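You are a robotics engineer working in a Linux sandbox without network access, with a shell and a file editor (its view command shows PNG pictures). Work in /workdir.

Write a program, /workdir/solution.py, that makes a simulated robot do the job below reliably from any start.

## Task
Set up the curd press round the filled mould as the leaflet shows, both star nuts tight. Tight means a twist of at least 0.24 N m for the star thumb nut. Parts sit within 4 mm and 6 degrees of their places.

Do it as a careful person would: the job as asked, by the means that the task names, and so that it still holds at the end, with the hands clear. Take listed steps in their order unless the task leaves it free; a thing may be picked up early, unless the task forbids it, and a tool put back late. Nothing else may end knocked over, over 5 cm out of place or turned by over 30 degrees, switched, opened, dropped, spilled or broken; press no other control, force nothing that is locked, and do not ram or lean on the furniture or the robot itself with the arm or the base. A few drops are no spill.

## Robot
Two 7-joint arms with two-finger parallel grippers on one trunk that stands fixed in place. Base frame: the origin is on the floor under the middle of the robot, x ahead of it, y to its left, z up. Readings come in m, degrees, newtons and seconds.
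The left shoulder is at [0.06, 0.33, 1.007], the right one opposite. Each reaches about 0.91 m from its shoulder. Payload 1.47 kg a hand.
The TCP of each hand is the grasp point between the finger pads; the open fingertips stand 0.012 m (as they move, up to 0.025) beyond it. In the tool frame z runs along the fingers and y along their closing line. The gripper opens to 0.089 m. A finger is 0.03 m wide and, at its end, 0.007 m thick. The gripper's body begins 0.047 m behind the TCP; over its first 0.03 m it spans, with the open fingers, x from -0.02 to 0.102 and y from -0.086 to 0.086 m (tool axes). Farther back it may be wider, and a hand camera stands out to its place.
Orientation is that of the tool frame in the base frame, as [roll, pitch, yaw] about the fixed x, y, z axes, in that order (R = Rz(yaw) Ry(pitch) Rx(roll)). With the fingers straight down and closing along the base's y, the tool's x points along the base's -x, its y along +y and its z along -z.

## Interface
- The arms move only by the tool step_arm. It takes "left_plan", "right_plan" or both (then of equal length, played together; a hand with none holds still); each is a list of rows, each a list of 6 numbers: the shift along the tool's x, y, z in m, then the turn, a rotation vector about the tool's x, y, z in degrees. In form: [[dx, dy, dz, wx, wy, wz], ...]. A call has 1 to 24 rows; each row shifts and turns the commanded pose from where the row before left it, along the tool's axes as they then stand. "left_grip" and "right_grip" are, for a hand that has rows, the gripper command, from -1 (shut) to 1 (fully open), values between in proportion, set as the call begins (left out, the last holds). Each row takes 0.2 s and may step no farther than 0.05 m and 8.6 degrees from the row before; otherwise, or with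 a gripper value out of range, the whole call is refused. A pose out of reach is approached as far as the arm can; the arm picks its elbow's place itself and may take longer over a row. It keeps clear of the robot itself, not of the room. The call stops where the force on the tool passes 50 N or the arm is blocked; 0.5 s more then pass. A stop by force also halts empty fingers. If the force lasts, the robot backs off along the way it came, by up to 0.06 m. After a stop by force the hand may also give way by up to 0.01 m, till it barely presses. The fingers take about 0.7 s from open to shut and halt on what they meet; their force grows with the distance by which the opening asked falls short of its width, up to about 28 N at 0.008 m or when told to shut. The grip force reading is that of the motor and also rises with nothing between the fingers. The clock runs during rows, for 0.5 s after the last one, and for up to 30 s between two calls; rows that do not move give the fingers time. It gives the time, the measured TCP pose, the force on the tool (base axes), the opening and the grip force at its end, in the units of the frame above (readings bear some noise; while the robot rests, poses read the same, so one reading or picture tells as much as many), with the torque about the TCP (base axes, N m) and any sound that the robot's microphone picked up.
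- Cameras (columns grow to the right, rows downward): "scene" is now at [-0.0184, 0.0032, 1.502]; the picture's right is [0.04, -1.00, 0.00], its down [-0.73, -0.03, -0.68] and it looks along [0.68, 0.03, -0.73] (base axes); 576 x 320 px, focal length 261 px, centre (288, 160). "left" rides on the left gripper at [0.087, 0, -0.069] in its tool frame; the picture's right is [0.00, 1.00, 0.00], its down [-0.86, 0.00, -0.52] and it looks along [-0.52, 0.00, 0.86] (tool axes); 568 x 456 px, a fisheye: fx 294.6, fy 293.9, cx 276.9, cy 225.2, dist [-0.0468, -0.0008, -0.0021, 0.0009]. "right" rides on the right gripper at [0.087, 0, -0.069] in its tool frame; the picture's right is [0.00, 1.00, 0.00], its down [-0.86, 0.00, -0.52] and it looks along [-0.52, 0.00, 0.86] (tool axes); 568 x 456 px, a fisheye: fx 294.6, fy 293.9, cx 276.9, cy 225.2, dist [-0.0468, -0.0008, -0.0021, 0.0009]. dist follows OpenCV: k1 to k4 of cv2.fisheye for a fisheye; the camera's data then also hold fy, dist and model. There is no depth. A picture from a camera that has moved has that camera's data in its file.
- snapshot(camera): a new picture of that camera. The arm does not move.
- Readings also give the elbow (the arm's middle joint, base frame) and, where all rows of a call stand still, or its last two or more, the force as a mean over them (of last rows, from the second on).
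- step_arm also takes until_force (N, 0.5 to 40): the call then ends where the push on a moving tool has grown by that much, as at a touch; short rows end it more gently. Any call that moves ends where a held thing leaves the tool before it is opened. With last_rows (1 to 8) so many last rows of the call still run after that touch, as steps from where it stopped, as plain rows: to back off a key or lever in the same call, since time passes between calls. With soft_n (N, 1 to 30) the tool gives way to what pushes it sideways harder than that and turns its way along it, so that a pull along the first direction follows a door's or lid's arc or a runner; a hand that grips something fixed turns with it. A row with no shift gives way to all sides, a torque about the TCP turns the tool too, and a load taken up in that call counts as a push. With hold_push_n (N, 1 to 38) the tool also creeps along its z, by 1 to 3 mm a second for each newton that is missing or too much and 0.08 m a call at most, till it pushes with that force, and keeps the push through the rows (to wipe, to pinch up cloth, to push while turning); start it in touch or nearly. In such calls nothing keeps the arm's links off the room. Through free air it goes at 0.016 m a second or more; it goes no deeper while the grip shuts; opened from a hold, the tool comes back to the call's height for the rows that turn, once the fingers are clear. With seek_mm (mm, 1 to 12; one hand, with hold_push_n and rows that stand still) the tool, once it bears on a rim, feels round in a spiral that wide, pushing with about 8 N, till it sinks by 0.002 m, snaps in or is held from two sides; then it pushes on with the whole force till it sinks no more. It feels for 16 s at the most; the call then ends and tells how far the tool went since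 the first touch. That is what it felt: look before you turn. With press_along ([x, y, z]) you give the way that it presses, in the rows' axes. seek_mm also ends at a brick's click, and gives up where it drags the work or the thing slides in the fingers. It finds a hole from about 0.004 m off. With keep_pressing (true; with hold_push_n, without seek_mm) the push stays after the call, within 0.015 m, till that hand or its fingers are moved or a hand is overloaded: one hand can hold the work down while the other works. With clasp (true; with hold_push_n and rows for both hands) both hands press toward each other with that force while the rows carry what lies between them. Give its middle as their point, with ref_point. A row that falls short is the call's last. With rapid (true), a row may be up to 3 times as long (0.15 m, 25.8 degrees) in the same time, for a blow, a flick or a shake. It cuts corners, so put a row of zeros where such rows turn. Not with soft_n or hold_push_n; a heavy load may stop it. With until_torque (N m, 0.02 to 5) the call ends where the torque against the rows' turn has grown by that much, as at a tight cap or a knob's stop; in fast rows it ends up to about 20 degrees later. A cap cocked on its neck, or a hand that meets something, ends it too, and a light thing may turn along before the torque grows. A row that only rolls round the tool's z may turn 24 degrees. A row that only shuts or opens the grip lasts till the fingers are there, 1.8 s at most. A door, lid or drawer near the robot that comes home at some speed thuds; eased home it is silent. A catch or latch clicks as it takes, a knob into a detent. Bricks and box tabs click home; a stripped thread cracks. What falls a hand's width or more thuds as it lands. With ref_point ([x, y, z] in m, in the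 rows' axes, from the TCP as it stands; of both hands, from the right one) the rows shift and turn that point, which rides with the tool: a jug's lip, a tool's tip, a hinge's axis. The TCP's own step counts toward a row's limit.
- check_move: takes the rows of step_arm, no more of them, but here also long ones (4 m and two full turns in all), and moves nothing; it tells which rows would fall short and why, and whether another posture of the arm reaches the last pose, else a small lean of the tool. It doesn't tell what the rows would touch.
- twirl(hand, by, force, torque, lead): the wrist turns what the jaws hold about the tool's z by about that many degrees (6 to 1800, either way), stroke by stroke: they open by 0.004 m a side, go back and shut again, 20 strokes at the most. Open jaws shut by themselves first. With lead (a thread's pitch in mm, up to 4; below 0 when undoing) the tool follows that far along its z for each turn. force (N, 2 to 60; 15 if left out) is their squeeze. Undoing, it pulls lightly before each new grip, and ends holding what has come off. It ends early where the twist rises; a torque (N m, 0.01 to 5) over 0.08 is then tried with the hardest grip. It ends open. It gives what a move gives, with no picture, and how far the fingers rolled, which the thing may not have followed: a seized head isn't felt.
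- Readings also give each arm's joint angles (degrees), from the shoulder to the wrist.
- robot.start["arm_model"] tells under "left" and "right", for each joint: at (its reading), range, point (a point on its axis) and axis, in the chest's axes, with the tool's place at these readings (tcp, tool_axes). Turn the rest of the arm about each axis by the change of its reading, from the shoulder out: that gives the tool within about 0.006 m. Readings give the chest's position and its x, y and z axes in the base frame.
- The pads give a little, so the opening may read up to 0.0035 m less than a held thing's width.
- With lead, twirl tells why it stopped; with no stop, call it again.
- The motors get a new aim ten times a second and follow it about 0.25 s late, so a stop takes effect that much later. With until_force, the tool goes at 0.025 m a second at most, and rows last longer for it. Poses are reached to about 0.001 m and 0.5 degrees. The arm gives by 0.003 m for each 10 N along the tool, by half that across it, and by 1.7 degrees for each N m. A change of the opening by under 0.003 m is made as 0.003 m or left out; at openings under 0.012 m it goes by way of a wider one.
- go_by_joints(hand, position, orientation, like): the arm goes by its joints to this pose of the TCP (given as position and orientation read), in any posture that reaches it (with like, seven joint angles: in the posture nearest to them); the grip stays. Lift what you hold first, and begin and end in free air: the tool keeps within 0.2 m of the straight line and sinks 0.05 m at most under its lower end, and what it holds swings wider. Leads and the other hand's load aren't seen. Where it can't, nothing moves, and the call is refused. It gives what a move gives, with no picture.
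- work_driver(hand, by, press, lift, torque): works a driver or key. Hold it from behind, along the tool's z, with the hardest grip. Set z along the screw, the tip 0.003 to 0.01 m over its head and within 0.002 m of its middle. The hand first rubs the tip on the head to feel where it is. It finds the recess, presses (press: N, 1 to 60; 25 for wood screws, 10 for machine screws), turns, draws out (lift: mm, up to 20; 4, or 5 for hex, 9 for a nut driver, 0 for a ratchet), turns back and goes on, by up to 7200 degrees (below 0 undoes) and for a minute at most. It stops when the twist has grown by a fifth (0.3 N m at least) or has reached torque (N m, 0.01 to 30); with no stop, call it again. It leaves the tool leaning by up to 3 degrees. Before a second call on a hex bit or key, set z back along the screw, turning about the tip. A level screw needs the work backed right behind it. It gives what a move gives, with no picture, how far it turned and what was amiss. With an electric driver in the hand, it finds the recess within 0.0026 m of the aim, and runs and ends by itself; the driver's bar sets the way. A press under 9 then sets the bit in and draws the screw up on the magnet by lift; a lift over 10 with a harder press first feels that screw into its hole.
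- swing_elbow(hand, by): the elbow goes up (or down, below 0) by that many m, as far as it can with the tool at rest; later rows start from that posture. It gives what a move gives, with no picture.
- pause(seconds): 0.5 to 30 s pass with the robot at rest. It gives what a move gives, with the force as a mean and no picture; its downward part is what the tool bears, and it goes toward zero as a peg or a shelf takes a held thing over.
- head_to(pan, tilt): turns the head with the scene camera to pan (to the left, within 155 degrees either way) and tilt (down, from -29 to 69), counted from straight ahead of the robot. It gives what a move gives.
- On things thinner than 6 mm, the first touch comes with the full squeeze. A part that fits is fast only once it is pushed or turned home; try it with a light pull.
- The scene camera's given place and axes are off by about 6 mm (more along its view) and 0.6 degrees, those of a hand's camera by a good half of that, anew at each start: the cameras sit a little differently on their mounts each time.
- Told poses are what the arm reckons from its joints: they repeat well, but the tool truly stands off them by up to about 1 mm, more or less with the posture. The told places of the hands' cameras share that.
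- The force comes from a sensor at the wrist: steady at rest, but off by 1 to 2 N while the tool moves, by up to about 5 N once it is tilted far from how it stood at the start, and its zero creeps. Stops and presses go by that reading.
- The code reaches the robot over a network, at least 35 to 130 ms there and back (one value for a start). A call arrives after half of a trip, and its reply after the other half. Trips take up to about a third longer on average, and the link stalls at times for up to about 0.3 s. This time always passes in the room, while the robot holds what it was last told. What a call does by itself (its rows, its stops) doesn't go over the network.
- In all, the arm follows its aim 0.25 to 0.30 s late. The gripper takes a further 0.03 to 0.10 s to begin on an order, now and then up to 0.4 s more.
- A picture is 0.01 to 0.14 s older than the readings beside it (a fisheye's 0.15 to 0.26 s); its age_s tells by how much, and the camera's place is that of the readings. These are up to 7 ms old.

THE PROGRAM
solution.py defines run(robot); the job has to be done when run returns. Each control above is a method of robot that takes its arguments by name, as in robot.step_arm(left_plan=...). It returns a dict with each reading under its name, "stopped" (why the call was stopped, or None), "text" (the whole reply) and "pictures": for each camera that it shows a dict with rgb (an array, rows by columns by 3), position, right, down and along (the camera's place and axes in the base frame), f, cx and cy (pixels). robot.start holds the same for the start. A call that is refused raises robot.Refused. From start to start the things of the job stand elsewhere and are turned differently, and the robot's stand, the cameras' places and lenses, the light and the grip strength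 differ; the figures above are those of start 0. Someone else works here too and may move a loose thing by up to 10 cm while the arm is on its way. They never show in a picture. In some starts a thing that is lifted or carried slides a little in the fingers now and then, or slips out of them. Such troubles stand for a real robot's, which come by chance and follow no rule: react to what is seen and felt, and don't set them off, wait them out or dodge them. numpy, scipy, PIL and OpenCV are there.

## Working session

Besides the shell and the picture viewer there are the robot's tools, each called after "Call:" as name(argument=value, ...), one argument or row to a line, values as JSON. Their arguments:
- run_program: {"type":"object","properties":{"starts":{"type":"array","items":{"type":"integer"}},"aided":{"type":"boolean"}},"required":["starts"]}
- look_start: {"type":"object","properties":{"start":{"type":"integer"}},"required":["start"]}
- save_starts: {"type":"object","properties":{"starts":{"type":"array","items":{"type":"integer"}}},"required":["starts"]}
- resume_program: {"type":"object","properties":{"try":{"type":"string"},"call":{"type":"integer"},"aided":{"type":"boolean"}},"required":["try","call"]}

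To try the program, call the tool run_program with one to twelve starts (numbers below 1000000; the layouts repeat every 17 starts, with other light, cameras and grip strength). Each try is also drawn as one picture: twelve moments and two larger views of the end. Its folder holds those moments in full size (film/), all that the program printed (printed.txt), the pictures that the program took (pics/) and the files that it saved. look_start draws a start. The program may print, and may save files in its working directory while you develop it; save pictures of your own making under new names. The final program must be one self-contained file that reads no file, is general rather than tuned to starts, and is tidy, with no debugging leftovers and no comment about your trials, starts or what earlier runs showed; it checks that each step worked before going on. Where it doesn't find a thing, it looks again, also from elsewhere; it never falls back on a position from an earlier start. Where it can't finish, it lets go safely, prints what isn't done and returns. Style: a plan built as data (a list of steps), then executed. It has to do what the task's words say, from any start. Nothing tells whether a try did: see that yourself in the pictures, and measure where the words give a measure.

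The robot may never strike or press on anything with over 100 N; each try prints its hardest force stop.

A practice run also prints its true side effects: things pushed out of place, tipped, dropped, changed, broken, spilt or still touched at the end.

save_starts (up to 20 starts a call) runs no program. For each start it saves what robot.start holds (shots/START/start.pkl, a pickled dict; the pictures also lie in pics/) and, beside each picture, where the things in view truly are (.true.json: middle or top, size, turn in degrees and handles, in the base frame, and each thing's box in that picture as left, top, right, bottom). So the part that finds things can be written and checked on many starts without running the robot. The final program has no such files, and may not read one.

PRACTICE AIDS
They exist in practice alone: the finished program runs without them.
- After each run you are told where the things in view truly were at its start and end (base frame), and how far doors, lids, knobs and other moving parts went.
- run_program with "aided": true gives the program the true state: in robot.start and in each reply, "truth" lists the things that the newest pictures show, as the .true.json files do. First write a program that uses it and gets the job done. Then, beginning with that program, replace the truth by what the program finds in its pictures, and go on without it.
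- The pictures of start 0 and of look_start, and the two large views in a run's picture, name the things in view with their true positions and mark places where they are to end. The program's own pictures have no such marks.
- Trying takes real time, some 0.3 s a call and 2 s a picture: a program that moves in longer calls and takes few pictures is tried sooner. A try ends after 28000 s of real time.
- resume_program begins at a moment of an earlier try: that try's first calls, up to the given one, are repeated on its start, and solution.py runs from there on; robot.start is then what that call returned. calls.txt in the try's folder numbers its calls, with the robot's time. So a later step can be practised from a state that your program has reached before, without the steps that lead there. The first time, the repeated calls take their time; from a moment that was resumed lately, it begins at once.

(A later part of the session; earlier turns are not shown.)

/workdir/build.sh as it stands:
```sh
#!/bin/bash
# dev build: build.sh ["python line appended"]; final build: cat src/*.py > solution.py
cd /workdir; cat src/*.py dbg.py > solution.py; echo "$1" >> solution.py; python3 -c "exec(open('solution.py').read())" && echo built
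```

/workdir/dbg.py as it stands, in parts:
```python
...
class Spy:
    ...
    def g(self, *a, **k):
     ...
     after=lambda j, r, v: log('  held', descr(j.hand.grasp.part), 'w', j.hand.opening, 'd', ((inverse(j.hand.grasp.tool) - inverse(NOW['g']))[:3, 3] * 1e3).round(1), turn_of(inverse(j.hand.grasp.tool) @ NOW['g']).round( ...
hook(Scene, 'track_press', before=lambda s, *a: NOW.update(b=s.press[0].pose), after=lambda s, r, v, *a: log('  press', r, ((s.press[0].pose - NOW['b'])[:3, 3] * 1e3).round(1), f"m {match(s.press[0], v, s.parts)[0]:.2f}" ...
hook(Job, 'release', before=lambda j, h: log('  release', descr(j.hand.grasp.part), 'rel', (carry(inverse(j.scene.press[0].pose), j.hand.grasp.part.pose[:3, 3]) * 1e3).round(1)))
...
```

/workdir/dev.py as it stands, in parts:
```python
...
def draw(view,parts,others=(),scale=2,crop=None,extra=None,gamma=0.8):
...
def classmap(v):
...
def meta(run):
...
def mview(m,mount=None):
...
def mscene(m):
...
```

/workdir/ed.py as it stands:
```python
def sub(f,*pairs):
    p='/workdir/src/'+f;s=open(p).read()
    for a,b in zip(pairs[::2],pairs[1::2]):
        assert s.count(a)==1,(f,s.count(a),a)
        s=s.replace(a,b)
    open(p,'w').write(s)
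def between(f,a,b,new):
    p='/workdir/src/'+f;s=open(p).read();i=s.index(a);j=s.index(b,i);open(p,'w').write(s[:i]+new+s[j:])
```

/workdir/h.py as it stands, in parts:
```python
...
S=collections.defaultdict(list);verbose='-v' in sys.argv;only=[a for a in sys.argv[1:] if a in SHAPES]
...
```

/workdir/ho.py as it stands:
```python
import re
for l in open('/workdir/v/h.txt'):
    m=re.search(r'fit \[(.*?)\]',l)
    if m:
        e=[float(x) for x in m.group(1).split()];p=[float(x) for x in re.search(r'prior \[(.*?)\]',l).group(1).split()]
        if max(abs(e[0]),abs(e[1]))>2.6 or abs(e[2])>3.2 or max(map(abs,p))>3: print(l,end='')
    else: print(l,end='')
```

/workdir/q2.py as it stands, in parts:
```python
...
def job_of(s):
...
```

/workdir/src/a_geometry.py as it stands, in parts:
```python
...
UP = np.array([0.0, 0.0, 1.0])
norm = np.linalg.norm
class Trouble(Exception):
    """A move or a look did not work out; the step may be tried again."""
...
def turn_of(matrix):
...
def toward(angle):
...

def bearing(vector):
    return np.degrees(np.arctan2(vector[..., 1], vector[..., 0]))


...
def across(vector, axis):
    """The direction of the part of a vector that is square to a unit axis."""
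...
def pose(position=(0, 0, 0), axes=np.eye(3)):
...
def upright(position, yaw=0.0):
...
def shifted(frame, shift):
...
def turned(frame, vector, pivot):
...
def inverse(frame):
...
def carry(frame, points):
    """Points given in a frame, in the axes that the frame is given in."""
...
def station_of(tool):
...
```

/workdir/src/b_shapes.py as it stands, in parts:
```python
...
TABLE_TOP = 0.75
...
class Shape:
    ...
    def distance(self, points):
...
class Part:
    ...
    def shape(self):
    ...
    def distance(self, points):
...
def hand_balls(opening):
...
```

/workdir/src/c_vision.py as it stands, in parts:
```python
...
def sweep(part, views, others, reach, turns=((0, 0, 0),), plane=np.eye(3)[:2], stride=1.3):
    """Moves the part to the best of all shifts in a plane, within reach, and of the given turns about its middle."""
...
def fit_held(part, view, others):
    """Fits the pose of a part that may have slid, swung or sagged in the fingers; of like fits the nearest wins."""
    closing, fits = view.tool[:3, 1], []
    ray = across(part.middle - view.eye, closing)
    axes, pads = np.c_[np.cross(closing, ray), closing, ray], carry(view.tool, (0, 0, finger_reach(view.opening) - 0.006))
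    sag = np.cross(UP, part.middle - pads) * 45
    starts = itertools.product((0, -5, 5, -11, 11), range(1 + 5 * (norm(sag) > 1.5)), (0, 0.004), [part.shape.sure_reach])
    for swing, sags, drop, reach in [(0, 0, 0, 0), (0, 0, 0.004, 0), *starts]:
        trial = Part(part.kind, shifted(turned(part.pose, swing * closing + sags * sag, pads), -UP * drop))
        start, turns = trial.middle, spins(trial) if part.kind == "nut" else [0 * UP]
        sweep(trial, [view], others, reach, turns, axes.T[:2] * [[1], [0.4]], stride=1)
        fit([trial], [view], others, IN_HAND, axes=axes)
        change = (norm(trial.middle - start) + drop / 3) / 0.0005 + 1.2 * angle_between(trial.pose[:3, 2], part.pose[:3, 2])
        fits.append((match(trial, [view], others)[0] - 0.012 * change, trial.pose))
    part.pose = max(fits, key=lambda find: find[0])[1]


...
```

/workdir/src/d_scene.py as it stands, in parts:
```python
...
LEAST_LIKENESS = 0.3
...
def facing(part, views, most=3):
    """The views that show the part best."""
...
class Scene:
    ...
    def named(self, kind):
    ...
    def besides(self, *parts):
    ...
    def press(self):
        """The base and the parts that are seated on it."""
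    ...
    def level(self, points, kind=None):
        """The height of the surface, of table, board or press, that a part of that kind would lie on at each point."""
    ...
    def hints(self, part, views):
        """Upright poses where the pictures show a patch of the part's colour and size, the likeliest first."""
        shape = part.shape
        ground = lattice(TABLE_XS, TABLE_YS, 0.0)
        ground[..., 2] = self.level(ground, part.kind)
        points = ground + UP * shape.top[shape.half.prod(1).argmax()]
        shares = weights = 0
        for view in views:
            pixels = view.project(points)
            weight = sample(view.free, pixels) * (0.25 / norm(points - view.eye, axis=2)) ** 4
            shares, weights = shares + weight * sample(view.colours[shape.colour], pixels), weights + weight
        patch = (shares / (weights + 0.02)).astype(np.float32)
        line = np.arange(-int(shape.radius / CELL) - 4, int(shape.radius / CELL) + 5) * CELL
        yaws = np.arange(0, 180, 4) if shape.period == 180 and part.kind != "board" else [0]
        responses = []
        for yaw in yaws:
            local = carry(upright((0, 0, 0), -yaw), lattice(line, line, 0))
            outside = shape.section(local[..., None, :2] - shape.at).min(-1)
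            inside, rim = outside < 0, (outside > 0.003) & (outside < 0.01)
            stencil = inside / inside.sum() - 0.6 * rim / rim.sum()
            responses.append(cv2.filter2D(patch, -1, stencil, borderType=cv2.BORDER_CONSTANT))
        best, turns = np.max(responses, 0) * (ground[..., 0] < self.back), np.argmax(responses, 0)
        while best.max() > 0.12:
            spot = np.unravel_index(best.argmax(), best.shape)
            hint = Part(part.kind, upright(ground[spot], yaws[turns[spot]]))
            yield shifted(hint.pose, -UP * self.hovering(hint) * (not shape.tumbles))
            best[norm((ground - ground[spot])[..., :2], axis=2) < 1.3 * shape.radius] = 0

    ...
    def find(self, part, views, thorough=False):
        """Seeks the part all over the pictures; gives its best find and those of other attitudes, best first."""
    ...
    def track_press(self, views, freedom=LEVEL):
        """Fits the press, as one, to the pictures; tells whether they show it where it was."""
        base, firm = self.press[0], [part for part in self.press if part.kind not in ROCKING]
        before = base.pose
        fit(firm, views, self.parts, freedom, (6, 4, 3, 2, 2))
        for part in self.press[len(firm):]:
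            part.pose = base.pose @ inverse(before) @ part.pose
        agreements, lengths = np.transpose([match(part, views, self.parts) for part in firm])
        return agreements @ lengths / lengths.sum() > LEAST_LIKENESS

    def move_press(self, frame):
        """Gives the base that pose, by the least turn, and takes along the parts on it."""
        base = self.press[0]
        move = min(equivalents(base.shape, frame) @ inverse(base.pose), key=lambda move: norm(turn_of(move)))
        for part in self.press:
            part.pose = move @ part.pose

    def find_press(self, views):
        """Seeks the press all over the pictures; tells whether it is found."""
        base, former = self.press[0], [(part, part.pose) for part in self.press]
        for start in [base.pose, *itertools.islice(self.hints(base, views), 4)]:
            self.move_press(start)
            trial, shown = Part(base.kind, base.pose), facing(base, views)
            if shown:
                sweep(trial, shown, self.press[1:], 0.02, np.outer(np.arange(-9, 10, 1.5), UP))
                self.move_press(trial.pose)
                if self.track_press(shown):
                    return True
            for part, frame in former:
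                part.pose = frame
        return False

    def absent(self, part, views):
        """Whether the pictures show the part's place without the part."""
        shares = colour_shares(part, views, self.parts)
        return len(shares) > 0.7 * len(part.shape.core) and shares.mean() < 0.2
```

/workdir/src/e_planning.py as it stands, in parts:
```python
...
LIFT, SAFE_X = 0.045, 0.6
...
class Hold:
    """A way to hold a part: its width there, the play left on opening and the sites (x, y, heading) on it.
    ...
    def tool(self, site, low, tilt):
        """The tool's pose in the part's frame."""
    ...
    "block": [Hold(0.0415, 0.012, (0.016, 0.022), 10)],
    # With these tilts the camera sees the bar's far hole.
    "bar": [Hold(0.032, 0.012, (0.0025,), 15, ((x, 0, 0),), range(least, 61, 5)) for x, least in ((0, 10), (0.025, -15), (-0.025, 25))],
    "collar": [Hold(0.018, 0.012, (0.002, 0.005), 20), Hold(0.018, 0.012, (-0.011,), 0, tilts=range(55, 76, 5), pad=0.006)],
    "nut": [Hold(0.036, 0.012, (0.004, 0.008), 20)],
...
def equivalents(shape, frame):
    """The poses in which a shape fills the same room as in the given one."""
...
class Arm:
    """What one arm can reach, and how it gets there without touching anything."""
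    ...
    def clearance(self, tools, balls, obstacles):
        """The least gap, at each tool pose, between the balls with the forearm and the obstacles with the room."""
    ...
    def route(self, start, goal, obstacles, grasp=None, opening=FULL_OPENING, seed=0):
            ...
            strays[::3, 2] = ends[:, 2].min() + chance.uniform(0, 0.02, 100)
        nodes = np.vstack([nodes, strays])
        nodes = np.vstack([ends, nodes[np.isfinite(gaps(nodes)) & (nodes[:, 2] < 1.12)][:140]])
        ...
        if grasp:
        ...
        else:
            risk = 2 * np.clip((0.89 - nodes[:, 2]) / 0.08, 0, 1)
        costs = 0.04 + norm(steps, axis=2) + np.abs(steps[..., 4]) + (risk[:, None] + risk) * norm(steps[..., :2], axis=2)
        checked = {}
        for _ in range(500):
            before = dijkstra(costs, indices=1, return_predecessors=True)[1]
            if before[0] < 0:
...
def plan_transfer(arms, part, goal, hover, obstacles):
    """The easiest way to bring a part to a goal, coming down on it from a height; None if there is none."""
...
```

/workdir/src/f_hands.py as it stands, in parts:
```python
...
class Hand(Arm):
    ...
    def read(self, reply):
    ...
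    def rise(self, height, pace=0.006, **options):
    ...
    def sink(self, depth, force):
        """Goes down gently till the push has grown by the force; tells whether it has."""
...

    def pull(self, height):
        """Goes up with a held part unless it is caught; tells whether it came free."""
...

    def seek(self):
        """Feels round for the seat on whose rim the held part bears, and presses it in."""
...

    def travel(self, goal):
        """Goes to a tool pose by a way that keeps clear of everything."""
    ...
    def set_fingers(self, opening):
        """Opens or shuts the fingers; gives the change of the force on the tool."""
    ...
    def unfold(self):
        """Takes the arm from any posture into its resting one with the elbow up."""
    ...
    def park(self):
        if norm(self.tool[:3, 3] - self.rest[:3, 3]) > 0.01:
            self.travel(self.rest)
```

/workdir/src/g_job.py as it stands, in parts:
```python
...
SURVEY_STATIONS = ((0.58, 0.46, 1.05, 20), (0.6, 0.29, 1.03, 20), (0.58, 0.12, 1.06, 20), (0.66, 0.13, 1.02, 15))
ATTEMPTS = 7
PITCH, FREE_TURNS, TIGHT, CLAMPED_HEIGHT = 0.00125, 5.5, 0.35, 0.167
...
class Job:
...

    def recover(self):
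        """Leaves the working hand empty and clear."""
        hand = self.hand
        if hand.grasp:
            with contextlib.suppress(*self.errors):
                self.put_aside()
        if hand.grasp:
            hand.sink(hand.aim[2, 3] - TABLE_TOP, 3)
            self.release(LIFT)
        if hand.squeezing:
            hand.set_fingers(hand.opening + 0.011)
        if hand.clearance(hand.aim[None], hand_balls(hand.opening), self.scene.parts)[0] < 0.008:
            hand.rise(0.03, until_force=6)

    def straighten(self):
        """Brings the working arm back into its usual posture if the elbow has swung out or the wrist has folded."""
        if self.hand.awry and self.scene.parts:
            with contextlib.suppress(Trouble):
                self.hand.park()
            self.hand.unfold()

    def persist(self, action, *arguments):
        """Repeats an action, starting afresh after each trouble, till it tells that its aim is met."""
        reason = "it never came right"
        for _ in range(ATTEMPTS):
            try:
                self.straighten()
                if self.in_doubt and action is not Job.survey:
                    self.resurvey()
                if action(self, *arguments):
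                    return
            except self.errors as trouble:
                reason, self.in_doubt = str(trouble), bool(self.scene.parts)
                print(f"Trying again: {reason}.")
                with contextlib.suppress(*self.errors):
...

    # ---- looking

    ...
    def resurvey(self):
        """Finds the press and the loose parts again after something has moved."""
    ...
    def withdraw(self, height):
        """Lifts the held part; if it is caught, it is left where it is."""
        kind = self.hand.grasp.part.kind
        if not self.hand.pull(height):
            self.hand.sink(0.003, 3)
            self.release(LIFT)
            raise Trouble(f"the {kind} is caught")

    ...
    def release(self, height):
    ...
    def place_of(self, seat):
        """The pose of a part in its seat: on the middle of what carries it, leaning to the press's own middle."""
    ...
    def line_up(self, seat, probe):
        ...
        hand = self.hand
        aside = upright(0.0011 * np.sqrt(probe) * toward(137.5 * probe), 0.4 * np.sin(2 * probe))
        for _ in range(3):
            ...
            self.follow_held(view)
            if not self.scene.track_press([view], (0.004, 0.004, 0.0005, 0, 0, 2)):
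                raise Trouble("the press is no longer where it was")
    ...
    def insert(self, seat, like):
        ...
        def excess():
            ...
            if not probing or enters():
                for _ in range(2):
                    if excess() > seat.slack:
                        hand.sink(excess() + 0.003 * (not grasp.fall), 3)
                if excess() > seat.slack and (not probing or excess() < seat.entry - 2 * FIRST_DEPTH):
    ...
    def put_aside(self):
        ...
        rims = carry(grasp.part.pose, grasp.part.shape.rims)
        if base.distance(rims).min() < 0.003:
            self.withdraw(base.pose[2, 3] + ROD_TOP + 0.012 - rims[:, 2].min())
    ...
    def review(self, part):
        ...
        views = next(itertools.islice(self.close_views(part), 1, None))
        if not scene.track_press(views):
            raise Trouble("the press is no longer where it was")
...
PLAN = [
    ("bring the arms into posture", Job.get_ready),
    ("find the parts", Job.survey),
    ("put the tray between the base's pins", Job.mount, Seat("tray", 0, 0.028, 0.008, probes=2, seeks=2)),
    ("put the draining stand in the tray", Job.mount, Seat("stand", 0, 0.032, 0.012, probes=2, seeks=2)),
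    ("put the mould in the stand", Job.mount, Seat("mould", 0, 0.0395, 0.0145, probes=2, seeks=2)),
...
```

```bash
cd /workdir; cat > e1.py <<'E'
from ed import *
between('e_planning.py','    # With these tilts','    "collar": [Hold','''    "bar": [Hold(0.032, 0.012, (0.0025,), 20, tuple((x, 0, 0) for x in (0, 0.025, -0.025)), range(-15, 61, 5))],
''')
sub('c_vision.py','''    closing, fits = view.tool[:3, 1], []
    ray = across(part.middle - view.eye, closing)
''','''    closing, fits = view.tool[:3, 1], []
    ray = across(min(carry(part.pose, part.shape.core) - view.eye, key=norm), closing)
''')
E
python3 e1.py; (OMP_NUM_THREADS=1 python3 h.py 022 -v > v/h.txt; python3 ho.py; grep "start4.*bar" v/h.txt) & cat > q.py <<'E'
from dev import *
M=meta('022_start4');S=[m for m in M if 423<m['n']<=450];print(len(S))
sc=mscene(S[0]);V=[mview(m) for m in S];t0=time.time();base=sc.press[0]
ims=[]
for start in list(itertools.islice(sc.hints(base,V),4)):
    print(start[:3,3],bearing(start[:3,0]))
    sc.move_press(start);trial,shown=Part('base',base.pose),facing(base,V)
    print(sweep(trial,shown,sc.press[1:],0.02,np.outer(np.arange(-9,10,1.5),UP)),trial.pose[:3,3],bearing(trial.pose[:3,0]))
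    if not ims: ims=[draw(v,[trial],sc.press[1:],scale=1) for v in shown]
cv2.imwrite('v/a.png',np.vstack([np.hstack(ims),np.hstack([classmap(v) for v in facing(Part('base',upright((.67,-.089,.76))),V)])])[...,::-1])
E
OMP_NUM_THREADS=1 python3 q.py; wait
```

```text
8
[ 0.735  -0.6225  0.761 ] 0.0
0.12874254071014563 [ 0.732  -0.6331  0.761 ] 180.0
[0.6025 0.62   0.761 ] 0.0
0.04261727479585709 [0.613 0.62  0.761] 172.5
[ 0.5575 -0.5275  0.761 ] 88.0
0.10663639120647088 [ 0.5657 -0.5425  0.761 ] -89.00000000000001
[0.6025 0.43   0.761 ] 0.0
0.06155405518797721 [0.6064 0.4326 0.761 ] 180.0
022_start0 114 take stand prior [ 3.9 -0.8  0.7] t0 fit [-0.4  0.2  0.2] t2/1 m0.84
022_start0 344 line block prior [0.5 1.2 3.2] t0 fit [0.4 1.3 3. ] t1/1 m0.61
022_start0 547 take nut prior [ 1.2  0.  -0.5] t0 fit [1.1 0.  3.4] t1/0 m0.77
022_start0 551 line nut prior [0.3 0.1 3.9] t0 fit [0.5 0.6 3.7] t0/0 m0.64
022_start12 253 take block prior [-1.5 -2.6 -0. ] t0 fit [-1.1 -2.7  0.1] t0/0 m0.54
022_start12 300 take bar prior [-0.2 -2.5 -2.9] t0 fit [ 1.  -2.8  1. ] t0/0 m0.95
022_start12 406 line collar prior [ 0.2 -2.4 -0.7] t0 fit [ 0.2 -2.9  3.3] t0/6 m0.64
022_start12 409 line collar prior [ 0.2 -2.2  3.4] t5 fit [-0.1 -2.1  3.2] t5/2 m0.58
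022_start16 539 line nut prior [-0.1 -0.5 -0.1] t0 fit [0.5 0.4 3.4] t1/1 m0.70
022_start2 141 line stand prior [-0.  -0.  -3.3] t0 fit [-0.   0.1  0.2] t1/1 m0.81
022_start2 501 take nut prior [ 0.9  0.2 -0.3] t0 fit [1.2 0.5 3.4] t0/0 m0.76
022_start4 338 line bar prior [ 1.7 -0.8 -4.1] t7 fit [-0.4 -0.8  1.1] t3/2 m0.89
tray 21 mean [ 0.2 -0.   1.4  0.3] sd [0.6 1.  1.1 0.8] max [1.7 2.4 3.  1.9]
stand 19 mean [ 0.4 -0.   0.   0.1] sd [0.5 0.9 0.5 0.6] max [1.3 1.8 1.4 1.2]
mould 18 mean [ 0.4 -0.1  0.3 -0.1] sd [0.6 1.  0.8 0.5] max [1.2 2.3 2.4 0.8]
follower 18 mean [ 0.5 -0.3  1.1 -0.1] sd [0.6 0.9 1.  1. ] max [2.1 2.6 2.6 1.9]
block 19 mean [-0.1 -0.4  0.6 -0.3] sd [0.6 1.  1.4 1. ] max [1.1 2.7 3.  2.6]
bar 21 mean [ 0.6 -0.3  0.  -0.2] sd [0.5 0.7 0.7 0.6] max [1.7 2.8 1.4 1.2]
collar 33 mean [ 0.  -0.3 -0.5  0.2] sd [0.7 0.8 1.1 2.2] max [1.5 2.9 3.3 6.6]
nut 30 mean [ 0.6 -0.2  0.9 -0.2] sd [0.6 1.  1.4 1. ] max [2.4 2.4 3.7 2.3]
022_start4 319 take bar prior [ 0.4  0.1 -0. ] t0 fit [ 1.1 -0.1  0.2] t1/0 m0.89
022_start4 324 line bar prior [ 1.1 -0.3  0. ] t1 fit [ 0.3 -0.2  0.3] t1/0 m0.78
022_start4 327 line bar prior [-0.2 -0.7  0.3] t1 fit [ 1.7 -0.8  0.3] t1/0 m0.82
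022_start4 338 line bar prior [ 1.7 -0.8 -4.1] t7 fit [-0.4 -0.8  1.1] t3/2 m0.89Traceback (most recent call last):
  File "/workdir/q.py", line 10, in <module>
    cv2.imwrite('v/a.png',np.vstack([np.hstack(ims),np.hstack([classmap(v) for v in facing(Part('base',upright((.67,-.089,.76))),V)])])[...,::-1])
                          ~~~~~~~~~^^^^^^^^^^^^^^^^^^^^^^^^^^^^^^^^^^^^^^^^^^^^^^^^^^^^^^^^^^^^^^^^^^^^^^^^^^^^^^^^^^^^^^^^^^^^^^^^^^^^
    return _nx.concatenate(arrs, 0, dtype=dtype, casting=casting)
           ~~~~~~~~~~~~~~~^^^^^^^^^^^^^^^^^^^^^^^^^^^^^^^^^^^^^^^
ValueError: all the input array dimensions except for the concatenation axis must match exactly, but along dimension 1, the array at index 0 has size 1136 and the array at index 1 has size 1704
```

View /workdir/v/a.png

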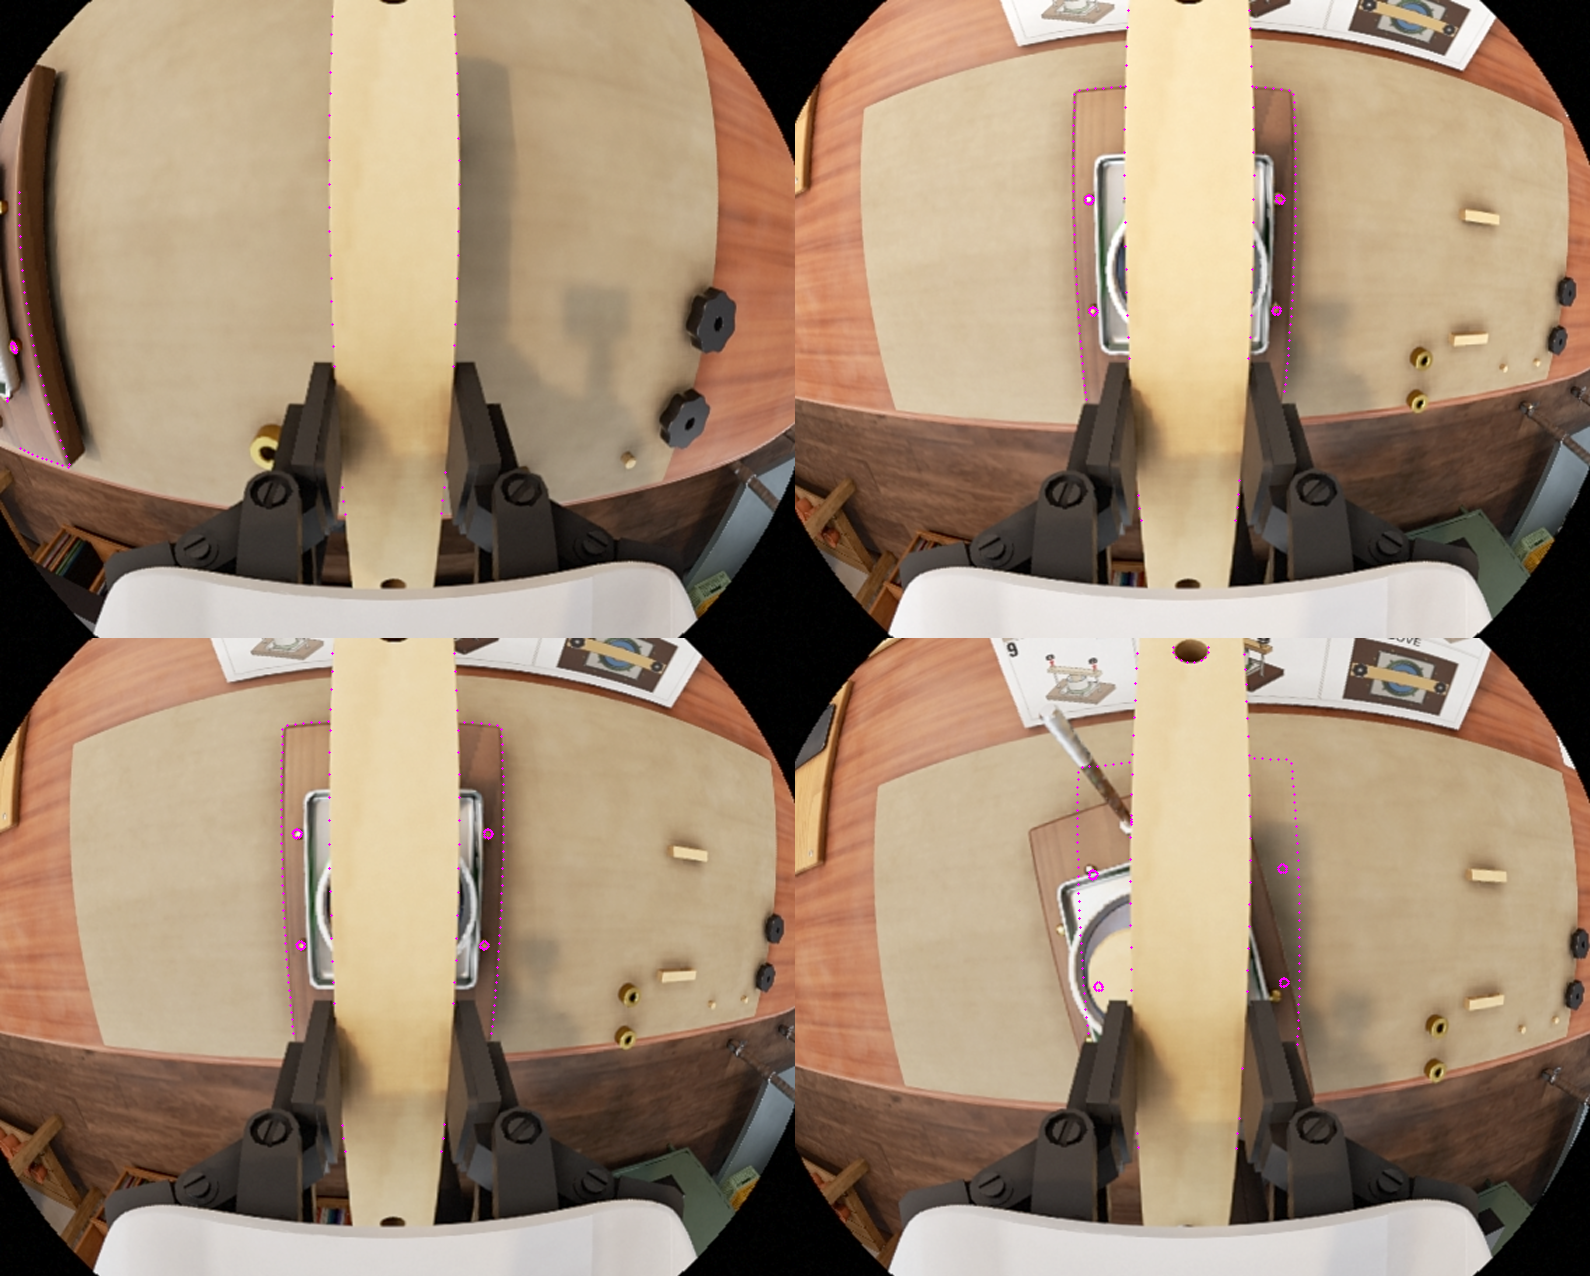

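```bash
cd /workdir; cat > e1.py <<'E'
from ed import *
sub('d_scene.py','''        best, turns = np.max(responses, 0) * (ground[..., 0] < self.back), np.argmax(responses, 0)
''','''        possible = self.level(ground) > TABLE_TOP if part.kind == "base" else ground[..., 0] < self.back
        best, turns = np.max(responses, 0) * possible, np.argmax(responses, 0)
''',
'''tells whether they show it where it was."""''','''gives how well it agrees with them."""''',
'''        return agreements @ lengths / lengths.sum() > LEAST_LIKENESS
''','''        return agreements @ lengths / lengths.sum()
''')
between('d_scene.py','    def move_press','    def absent','''    def move_press(self, frame):
        """Gives the base that pose and takes along the parts on it."""
        move = frame @ inverse(self.press[0].pose)
        for part in self.press:
            part.pose = move @ part.pose

    def find_press(self, views):
        """Seeks the press all over the pictures; tells whether it is found."""
        base = self.press[0]
        former, finds = base.pose, []
        for start in [former, *itertools.islice(self.hints(base, views), 3)]:
            self.move_press(min(equivalents(base.shape, start), key=lambda frame: norm(turn_of(frame @ inverse(former)))))
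            trial, shown = Part(base.kind, base.pose), facing(base, views)
            if shown:
                for reach, widest in ((0.025, 16), (0.008, 4)):
                    sweep(trial, shown, self.press[1:], reach, np.outer(np.linspace(-widest, widest, 17), UP))
                    self.move_press(trial.pose)
                finds.append((self.track_press(shown), base.pose))
        agreement, frame = max([(LEAST_LIKENESS, former), *finds], key=lambda find: find[0])
        self.move_press(frame)
        return agreement > LEAST_LIKENESS

''')
sub('g_job.py','if not self.scene.track_press([view], (0.004, 0.004, 0.0005, 0, 0, 2)):','if self.scene.track_press([view], (0.004, 0.004, 0.0005, 0, 0, 2)) < LEAST_LIKENESS:',
'if not scene.track_press(views):','if scene.track_press(views) < LEAST_LIKENESS:')
E
python3 e1.py; sed -i "s/log('  press', r, /log('  press', r > 0.3, round(r, 2), /" dbg.py; cat > q.py <<'E'
from dev import *
M=meta('022_start4');S=[m for m in M if 423<m['n']<=450];print(len(S))
sc=mscene(S[0]);V=[mview(m) for m in S];t0=time.time()
print(sc.find_press(V),sc.press[0].middle,bearing(sc.press[0].pose[:3,0]),time.time()-t0,[ (t['centre'],t['yaw']) for t in S[3]['truth'] if t['name']=='press base'])
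for run in ['022_start9','021_start3','021_start9','021_start4','021_start11']:
    M=meta(run);idx=[i for i,m in enumerate(M) if m['caller']=='overview']
    for k in range(8,len(idx),8):
        S=[M[i] for i in idx[k:k+8]];V=[mview(m) for m in S]
        for sh,yaw in (((0,0,0),0),((.05,.07,0),25),((-.02,-.02,0),8)):
            sc=mscene(S[0]);b=sc.press[0];p0=b.pose;sc.move_press(shifted(turned(p0,UP*yaw,b.middle),sh))
            print(run,len(sc.press),sc.find_press(V),((b.pose-p0)[:3,3]*1e3).round(1),turn_of(b.pose@inverse(p0)).round(1),round(sc.track_press(facing(b,V)),2))
E
OMP_NUM_THREADS=1 python3 q.py & cat > q3.py <<'E'
from q2 import *
import dev
for s in (11,12):
    j=job_of(s);sc=j.scene
    seat=PLAN[2][2];p=sc.named('tray')[0];p.pose=j.place_of(seat);p.seated=True;sc.parts.remove(p);sc.parts.append(p)
    seat=PLAN[3][2];p=sc.named('stand')[0];print(p.middle,p.tilt,sc.press[0].middle,[(o.kind,o.middle) for o in sc.loose if norm(o.middle-p.middle)<.15])
    r=Arm.route
    def rr(self,a,b,o,g=None,*x):
        t0=time.time();L=r(self,a,b,o,g,*x);print(self.side,station_of(a),station_of(b),len(L),round(time.time()-t0,1),self.clearance(np.array([a,b]),g.balls,o));return L
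    Arm.route=rr;plan_transfer(j.hands,p,j.place_of(seat),seat.hover,sc.besides(p));Arm.route=r
E
OMP_NUM_THREADS=1 python3 q3.py; wait
```

```text
8
False [0.6883 0.0545 0.8527] 178.47930388791445 5.0145440101623535 [([0.67, -0.089, 0.854], 74.0)]
022_start9 9 True [0.4 0.2 0. ] [ 0.   0.  -0.5] 0.65
022_start9 9 False [50. 70. -0.] [ 0.  0. 25.] 0.02
022_start9 9 True [ -1.9 -14.9  -0. ] [ 0.  0. -2.] 0.32
[0.7183 0.2874 0.772 ] 0.0 [ 0.6415 -0.0519  0.854 ] [('mould', array([0.7505, 0.1464, 0.7935])), ('stand', array([0.7183, 0.2874, 0.772 ]))]
left [  0.7096   0.2414   0.8424 -10.0083  10.      -0.    ] [  0.6141  -0.0899   0.8594 -35.0749  10.      -0.    ] 0 5.9 [0.04   0.0202]
left [ 0.7023  0.3314  0.8407 19.9917  0.     -0.    ] [ 0.6295 -0.0067  0.8577 14.9251  0.     -0.    ] 0 6.9 [0.04   0.0084]
left [ 0.7017  0.3312  0.8424 19.9917 10.     -0.    ] [ 0.6289 -0.0069  0.8594 14.9251 10.     -0.    ] 0 6.9 [0.04   0.0187]
left [  0.7102   0.2413   0.8407 -10.0083   0.      -0.    ] [  0.6084  -0.085    0.8577 -45.0749   0.      -0.    ] 0 6.4 [0.04   0.0137]
left [  0.7088   0.2416   0.8434 -10.0083  20.      -0.    ] [  0.6135  -0.0894   0.8604 -35.0749  20.      -0.    ] 0 6.7 [0.04   0.0202]
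left [ 0.701   0.3309  0.8434 19.9917 20.     -0.    ] [ 0.6361 -0.0054  0.8604  4.9251 20.     -0.    ] 0 6.8 [0.04   0.0146]
left [  0.6955   0.3283   0.8424  29.9917 -10.      -0.    ] [  0.6153  -0.0132   0.8594  34.9251 -10.      -0.    ] 0 6.8 [0.04   0.0143]
left [  0.7096   0.2414   0.8459 -10.0083  10.      -0.    ] [  0.6141  -0.0899   0.8629 -35.0749  10.      -0.    ] 0 6.6 [0.04   0.0202]
[0.7315 0.3861 0.7634] 5.436555397774291 [ 0.6188 -0.0575  0.854 ] [('stand', array([0.7315, 0.3861, 0.7634]))]
left [ 0.7279  0.3419  0.8364 -5.2818 -0.9427 -5.3544] [  0.5848  -0.0898   0.8577 -46.436    0.      -0.    ] 0 7.3 [0.0361 0.0137]
left [ 0.7201  0.4333  0.8282 14.6505 -2.7152 -4.7117] [  0.6396  -0.0156   0.8577 -26.436    0.      -0.    ] 0 7.5 [0.0361 0.0084]
left [ 0.7354  0.3419  0.8379  5.5746  8.1031 -5.1594] [  0.5905  -0.0948   0.8594 -36.436   10.      -0.    ] 0 6.5 [0.0361 0.0203]
left [ 0.7049  0.4264  0.8309 35.2457  5.8193 -3.5096] [ 0.6072 -0.0122  0.8594 13.564  10.     -0.    ] 0 6.5 [0.0361 0.0187]
left [ 0.7347  0.3419  0.8389  6.5157 18.0611 -5.3733] [  0.5898  -0.0943   0.8604 -36.436   20.      -0.    ] 0 6.7 [0.0361 0.0203]
left [ 0.7043  0.426   0.8319 35.8787 15.8    -3.6287] [ 0.6144 -0.0109  0.8604  3.564  20.     -0.    ] 0 6.3 [0.0361 0.0146]
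left [  0.6942   0.4158   0.8322  54.3438 -15.1024  -1.9234] [  0.5934  -0.0182   0.8594  33.564  -10.      -0.    ] 0 6.6 [0.0361 0.0143]
left [ 0.7279  0.3422  0.8399 -5.2818 -0.9427 -5.3544] [  0.5848  -0.0898   0.8612 -46.436    0.      -0.    ] 0 7.2 [0.0361 0.0137]
```

```bash
cd /workdir; cat > e1.py <<'E'
from ed import *
sub('e_planning.py','''        costs = 0.04 + norm(steps, axis=2) + np.abs(steps[..., 4]) + (risk[:, None] + risk) * norm(steps[..., :2], axis=2)
        checked = {}
        for _ in range(500):
            before = dijkstra(costs, indices=1''','''        costs, risks = 0.04 + norm(steps, axis=2) + np.abs(steps[..., 4]), (risk[:, None] + risk) * norm(steps[..., :2], axis=2)
        checked = {}
        for care in np.repeat((1, 0.3, 0), (150, 100, 450)):
            before = dijkstra(costs + care * risks, indices=1''')
E
python3 e1.py; cat > q.py <<'E'
from dev import *
M=meta('022_start4');S=[m for m in M if 423<m['n']<=450];print(len(S))
sc=mscene(S[0]);V=[mview(m) for m in S];t0=time.time();base=sc.press[0]
for start in list(itertools.islice(sc.hints(base,V),4)):
    print(start[:3,3],bearing(start[:3,0]))
W=facing(Part('base',upright((.67,-.089,.76))),V)
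cv2.imwrite('v/a.png',np.vstack([np.hstack([v.rgb for v in W]),np.hstack([classmap(v) for v in W])])[...,::-1])
E
OMP_NUM_THREADS=1 python3 q.py & OMP_NUM_THREADS=1 python3 q3.py; wait
```

```text
8
[0.86  0.37  0.761] 116.00000000000001
[ 0.5575 -0.4175  0.761 ] 92.0
[ 0.8625 -0.3     0.761 ] 144.0
[ 0.555 -0.16   0.761] 92.0
[0.7183 0.2874 0.772 ] 0.0 [ 0.6415 -0.0519  0.854 ] [('mould', array([0.7505, 0.1464, 0.7935])), ('stand', array([0.7183, 0.2874, 0.772 ]))]
left [  0.7096   0.2414   0.8424 -10.0083  10.      -0.    ] [  0.6141  -0.0899   0.8594 -35.0749  10.      -0.    ] 3 4.3 [0.04   0.0202]
[0.7315 0.3861 0.7634] 5.436555397774291 [ 0.6188 -0.0575  0.854 ] [('stand', array([0.7315, 0.3861, 0.7634]))]
left [ 0.7279  0.3419  0.8364 -5.2818 -0.9427 -5.3544] [  0.5848  -0.0898   0.8577 -46.436    0.      -0.    ] 0 8.9 [0.0361 0.0137]
left [ 0.7201  0.4333  0.8282 14.6505 -2.7152 -4.7117] [  0.6396  -0.0156   0.8577 -26.436    0.      -0.    ] 0 9.1 [0.0361 0.0084]
left [ 0.7354  0.3419  0.8379  5.5746  8.1031 -5.1594] [  0.5905  -0.0948   0.8594 -36.436   10.      -0.    ] 2 3.6 [0.0361 0.0203]
```

View /workdir/v/a.png

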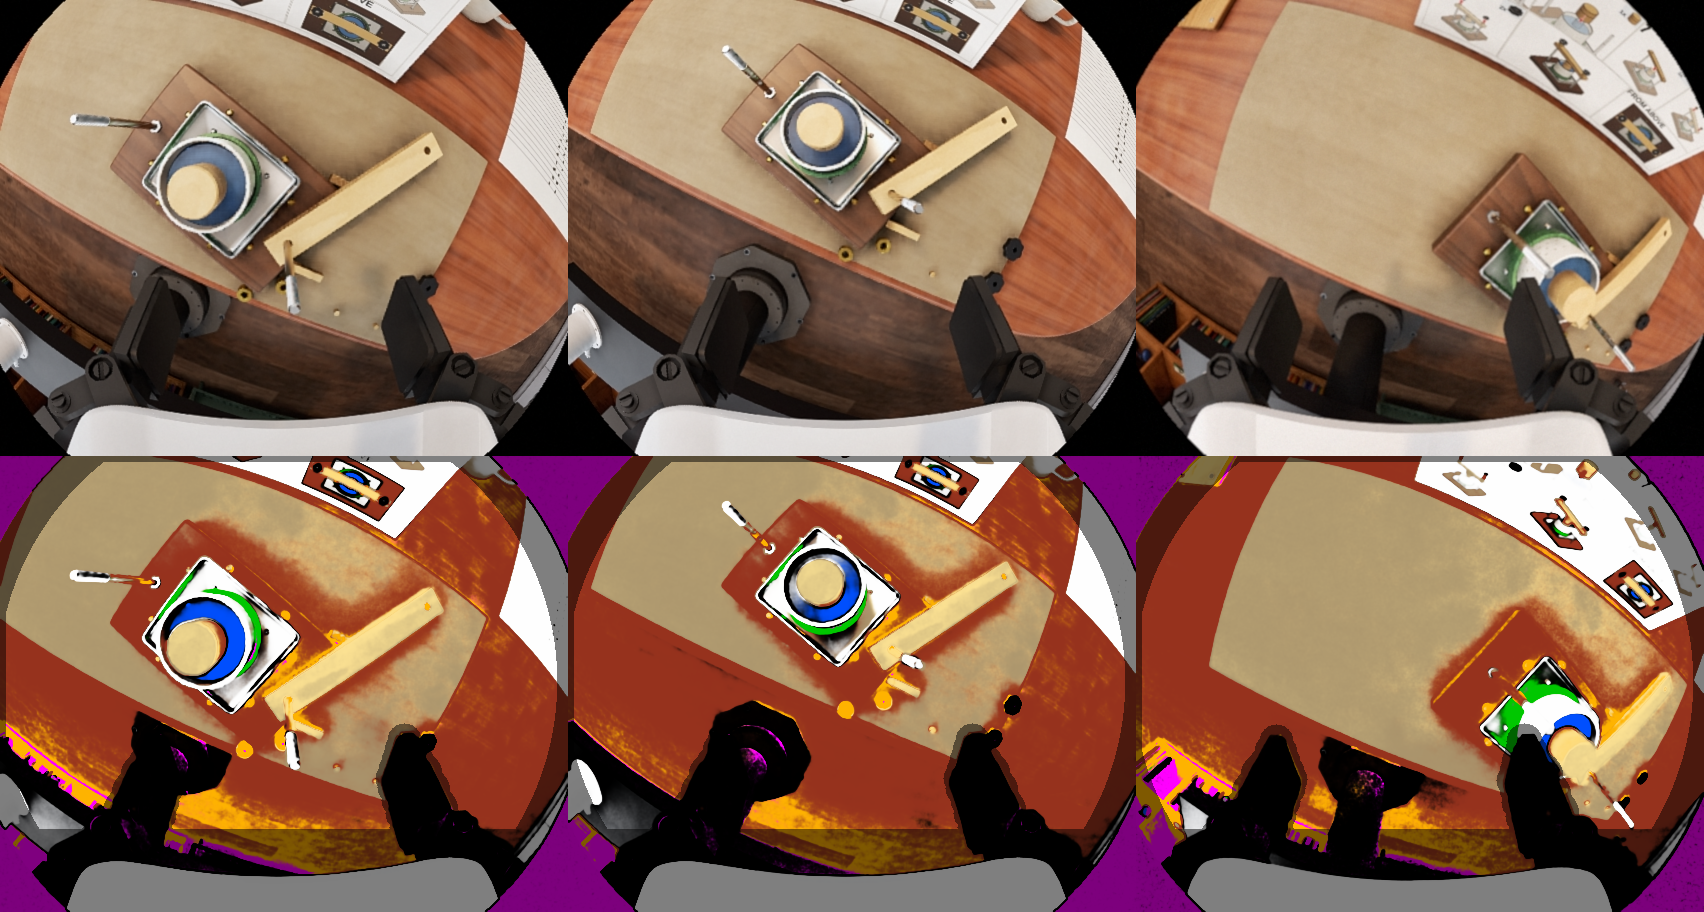

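```bash
cd /workdir; cat > e1.py <<'E'
from ed import *
sub('a_geometry.py','''def bearing(vector):''','''def spiral(index):
    """Level shifts that spread evenly outward from zero, about two units apart."""
    return np.sqrt(index)[..., None] * toward(137.5 * index)


def bearing(vector):''')
sub('g_job.py','upright(0.0011 * np.sqrt(probe) * toward(137.5 * probe), ','upright(0.0011 * spiral(probe), ')
between('d_scene.py','    def find_press','    def absent','''    def find_press(self, views):
        """Seeks the press where it was, where its colour shows, and further afield; tells whether it is found."""
        base = self.press[0]
        former, best = base.pose, (LEAST_LIKENESS, base.pose)
        for start in [former, *itertools.islice(self.hints(base, views), 2), *shifted(former, 0.02 * spiral(np.arange(1, 30)))]:
            self.move_press(min(equivalents(base.shape, start), key=lambda frame: norm(turn_of(frame @ inverse(former)))))
            trial, shown = Part(base.kind, base.pose), facing(base, views)
            if shown and best[0] < 0.45:
                for reach, widest in ((0.025, 24), (0.008, 4)):
                    sweep(trial, shown, self.press[1:], reach, np.outer(np.linspace(-widest, widest, 17), UP))
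                    self.move_press(trial.pose)
                best = max(best, (self.track_press(shown), base.pose), key=lambda find: find[0])
        self.move_press(best[1])
        return best[0] > LEAST_LIKENESS

''')
E
python3 e1.py; cat > q.py <<'E'
from dev import *
for run in sys.argv[1:]:
    M=meta(run);idx=[i for i,m in enumerate(M) if m['caller']=='overview']
    for k in range(0,len(idx),8):
        S=[M[i] for i in idx[k:k+8]];V=[mview(m) for m in S];m0=S[0] if k else M[8]
        if not k: V=[mview(m,[x for x in M[8:] if x['side']==m['side']][0]['mount']) for m in S]
        if run=='022_start4' and k: continue
        for sh,yaw in (((0,0,0),0),((.05,.07,0),20)):
            sc=mscene(m0);b=sc.press[0];p0=b.pose;sc.move_press(shifted(turned(p0,UP*yaw,b.middle),sh));t0=time.time()
            print(run,len(sc.press),sc.find_press(V),((b.pose-p0)[:3,3]*1e3).round(1),turn_of(b.pose@inverse(p0))[2].round(1),round(sc.track_press(facing(b,V)),2),round(time.time()-t0),end=' | ')
        print()
E
OMP_NUM_THREADS=1 python3 q.py 022_start{0,2,4,7} > v/q1.txt & OMP_NUM_THREADS=1 python3 q.py 022_start{9,11,12,16}; wait; cat v/q1.txt; grep -h "press " runs/022*/log.txt | awk '{for(i=1;i<NF;i++) if($i=="m") print $(i+1)}' | sort -n | awk '{a[NR]=$1} END{print a[1],a[2],a[3],a[4],a[5],a[int(NR/10)],a[int(NR/2)]}'
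```

```text
022_start9 1 True [ 0.5 -0.  -0. ] 0.2 0.64 2 | 022_start9 1 True [ 0.2 -0.  -0. ] 0.1 0.64 2 | 
022_start9 9 True [0.4 0.2 0. ] -0.5 0.65 3 | 022_start9 9 True [ 0.4  0.2 -0. ] -0.5 0.65 24 | 
022_start11 1 True [0.5 0.6 0. ] 0.2 0.58 2 | 022_start11 1 True [0.7 0.3 0. ] -0.0 0.59 2 | 
022_start12 1 True [1.1 0.4 0. ] 0.5 0.57 2 | 022_start12 1 True [ 1.1  0.5 -0. ] 0.5 0.58 2 | 
022_start16 1 True [-0.3 -0.2 -0. ] 0.4 0.72 2 | 022_start16 1 True [-0.3 -0.2 -0. ] 0.4 0.72 2 | 
022_start0 1 True [ 1.5  0.2 -0. ] 0.0 0.6 2 | 022_start0 1 True [1.7 0.3 0. ] 0.0 0.6 2 | 
022_start2 1 True [ 1.1  0.4 -0. ] 0.0 0.58 2 | 022_start2 1 True [ 1.1  0.3 -0. ] 0.0 0.58 2 | 
022_start4 1 True [ 2.3 -0.2  0. ] -0.3 0.64 2 | 022_start4 1 True [ 2.4 -0.2  0. ] -0.3 0.64 2 | 
022_start7 1 True [1.1 0.8 0. ] 0.5 0.65 2 | 022_start7 1 True [ 1.   0.8 -0. ] 0.5 0.65 2 | 
0.00 0.14 0.18 0.26 0.28 0.52 0.66
```

```bash
cd /workdir; cat > e1.py <<'E'
from ed import *
between('g_job.py','    def recover(self):','    # ---- looking','''    def recover(self):
        """Leaves the working hand empty and at rest."""
        hand = self.hand
        if hand.grasp:
            with contextlib.suppress(*self.errors):
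                self.put_aside()
        if hand.grasp:
            hand.sink(hand.aim[2, 3] - TABLE_TOP, 3)
            self.release(LIFT)
        if hand.squeezing:
            hand.set_fingers(hand.opening + 0.011)
        if hand.clearance(hand.aim[None], hand_balls(hand.opening), self.scene.parts)[0] < 0.008:
            hand.rise(0.03, until_force=6)
        hand.retire()

    def persist(self, action, *arguments):
        """Repeats an action, starting afresh after each trouble, till it tells that its aim is met."""
        reason = "it never came right"
        for _ in range(ATTEMPTS):
            try:
                if self.hand.awry and self.scene.parts:
                    self.hand.retire()
                if self.in_doubt and action is not Job.survey:
                    self.resurvey()
                if action(self, *arguments):
                    return
            except self.errors as trouble:
                reason, self.in_doubt = str(trouble), bool(self.scene.parts)
                print(f"Trying again: {reason}.")
                with contextlib.suppress(*self.errors):
                    self.recover()
        raise Trouble(reason)

''')
sub('g_job.py','''        kind = self.hand.grasp.part.kind
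        if not self.hand.pull(height):
            self.hand.sink(0.003, 3)
''','''        hand, kind, low = self.hand, self.hand.grasp.part.kind, self.hand.aim[2, 3]
        if all(hand.rise(low + height - hand.aim[2, 3], until_force=4) for _ in range(2)):
            hand.sink(hand.aim[2, 3] - low, 3)
''',
'''                for _ in range(2):
                    if excess() > seat.slack:
''','''                for least in (0, seat.slack):
                    if excess() > least:
''','base.distance(rims).min() < 0.003','base.distance(rims).min() < 0.008','ATTEMPTS = 7','ATTEMPTS = 9')
between('f_hands.py','    def pull(self','    def seek','')
open('/workdir/src/f_hands.py','w').write(open('/workdir/src/f_hands.py').read()) if 0 else None
sub('f_hands.py','''            self.travel(self.rest)
''','''            self.travel(self.rest)

    def retire(self):
        """Takes the arm to its resting place and posture, straight up and back if no other way is found."""
        with contextlib.suppress(Trouble):
            self.park()
        self.unfold()
''')
E
python3 e1.py; ./build.sh
```

```text
built
```

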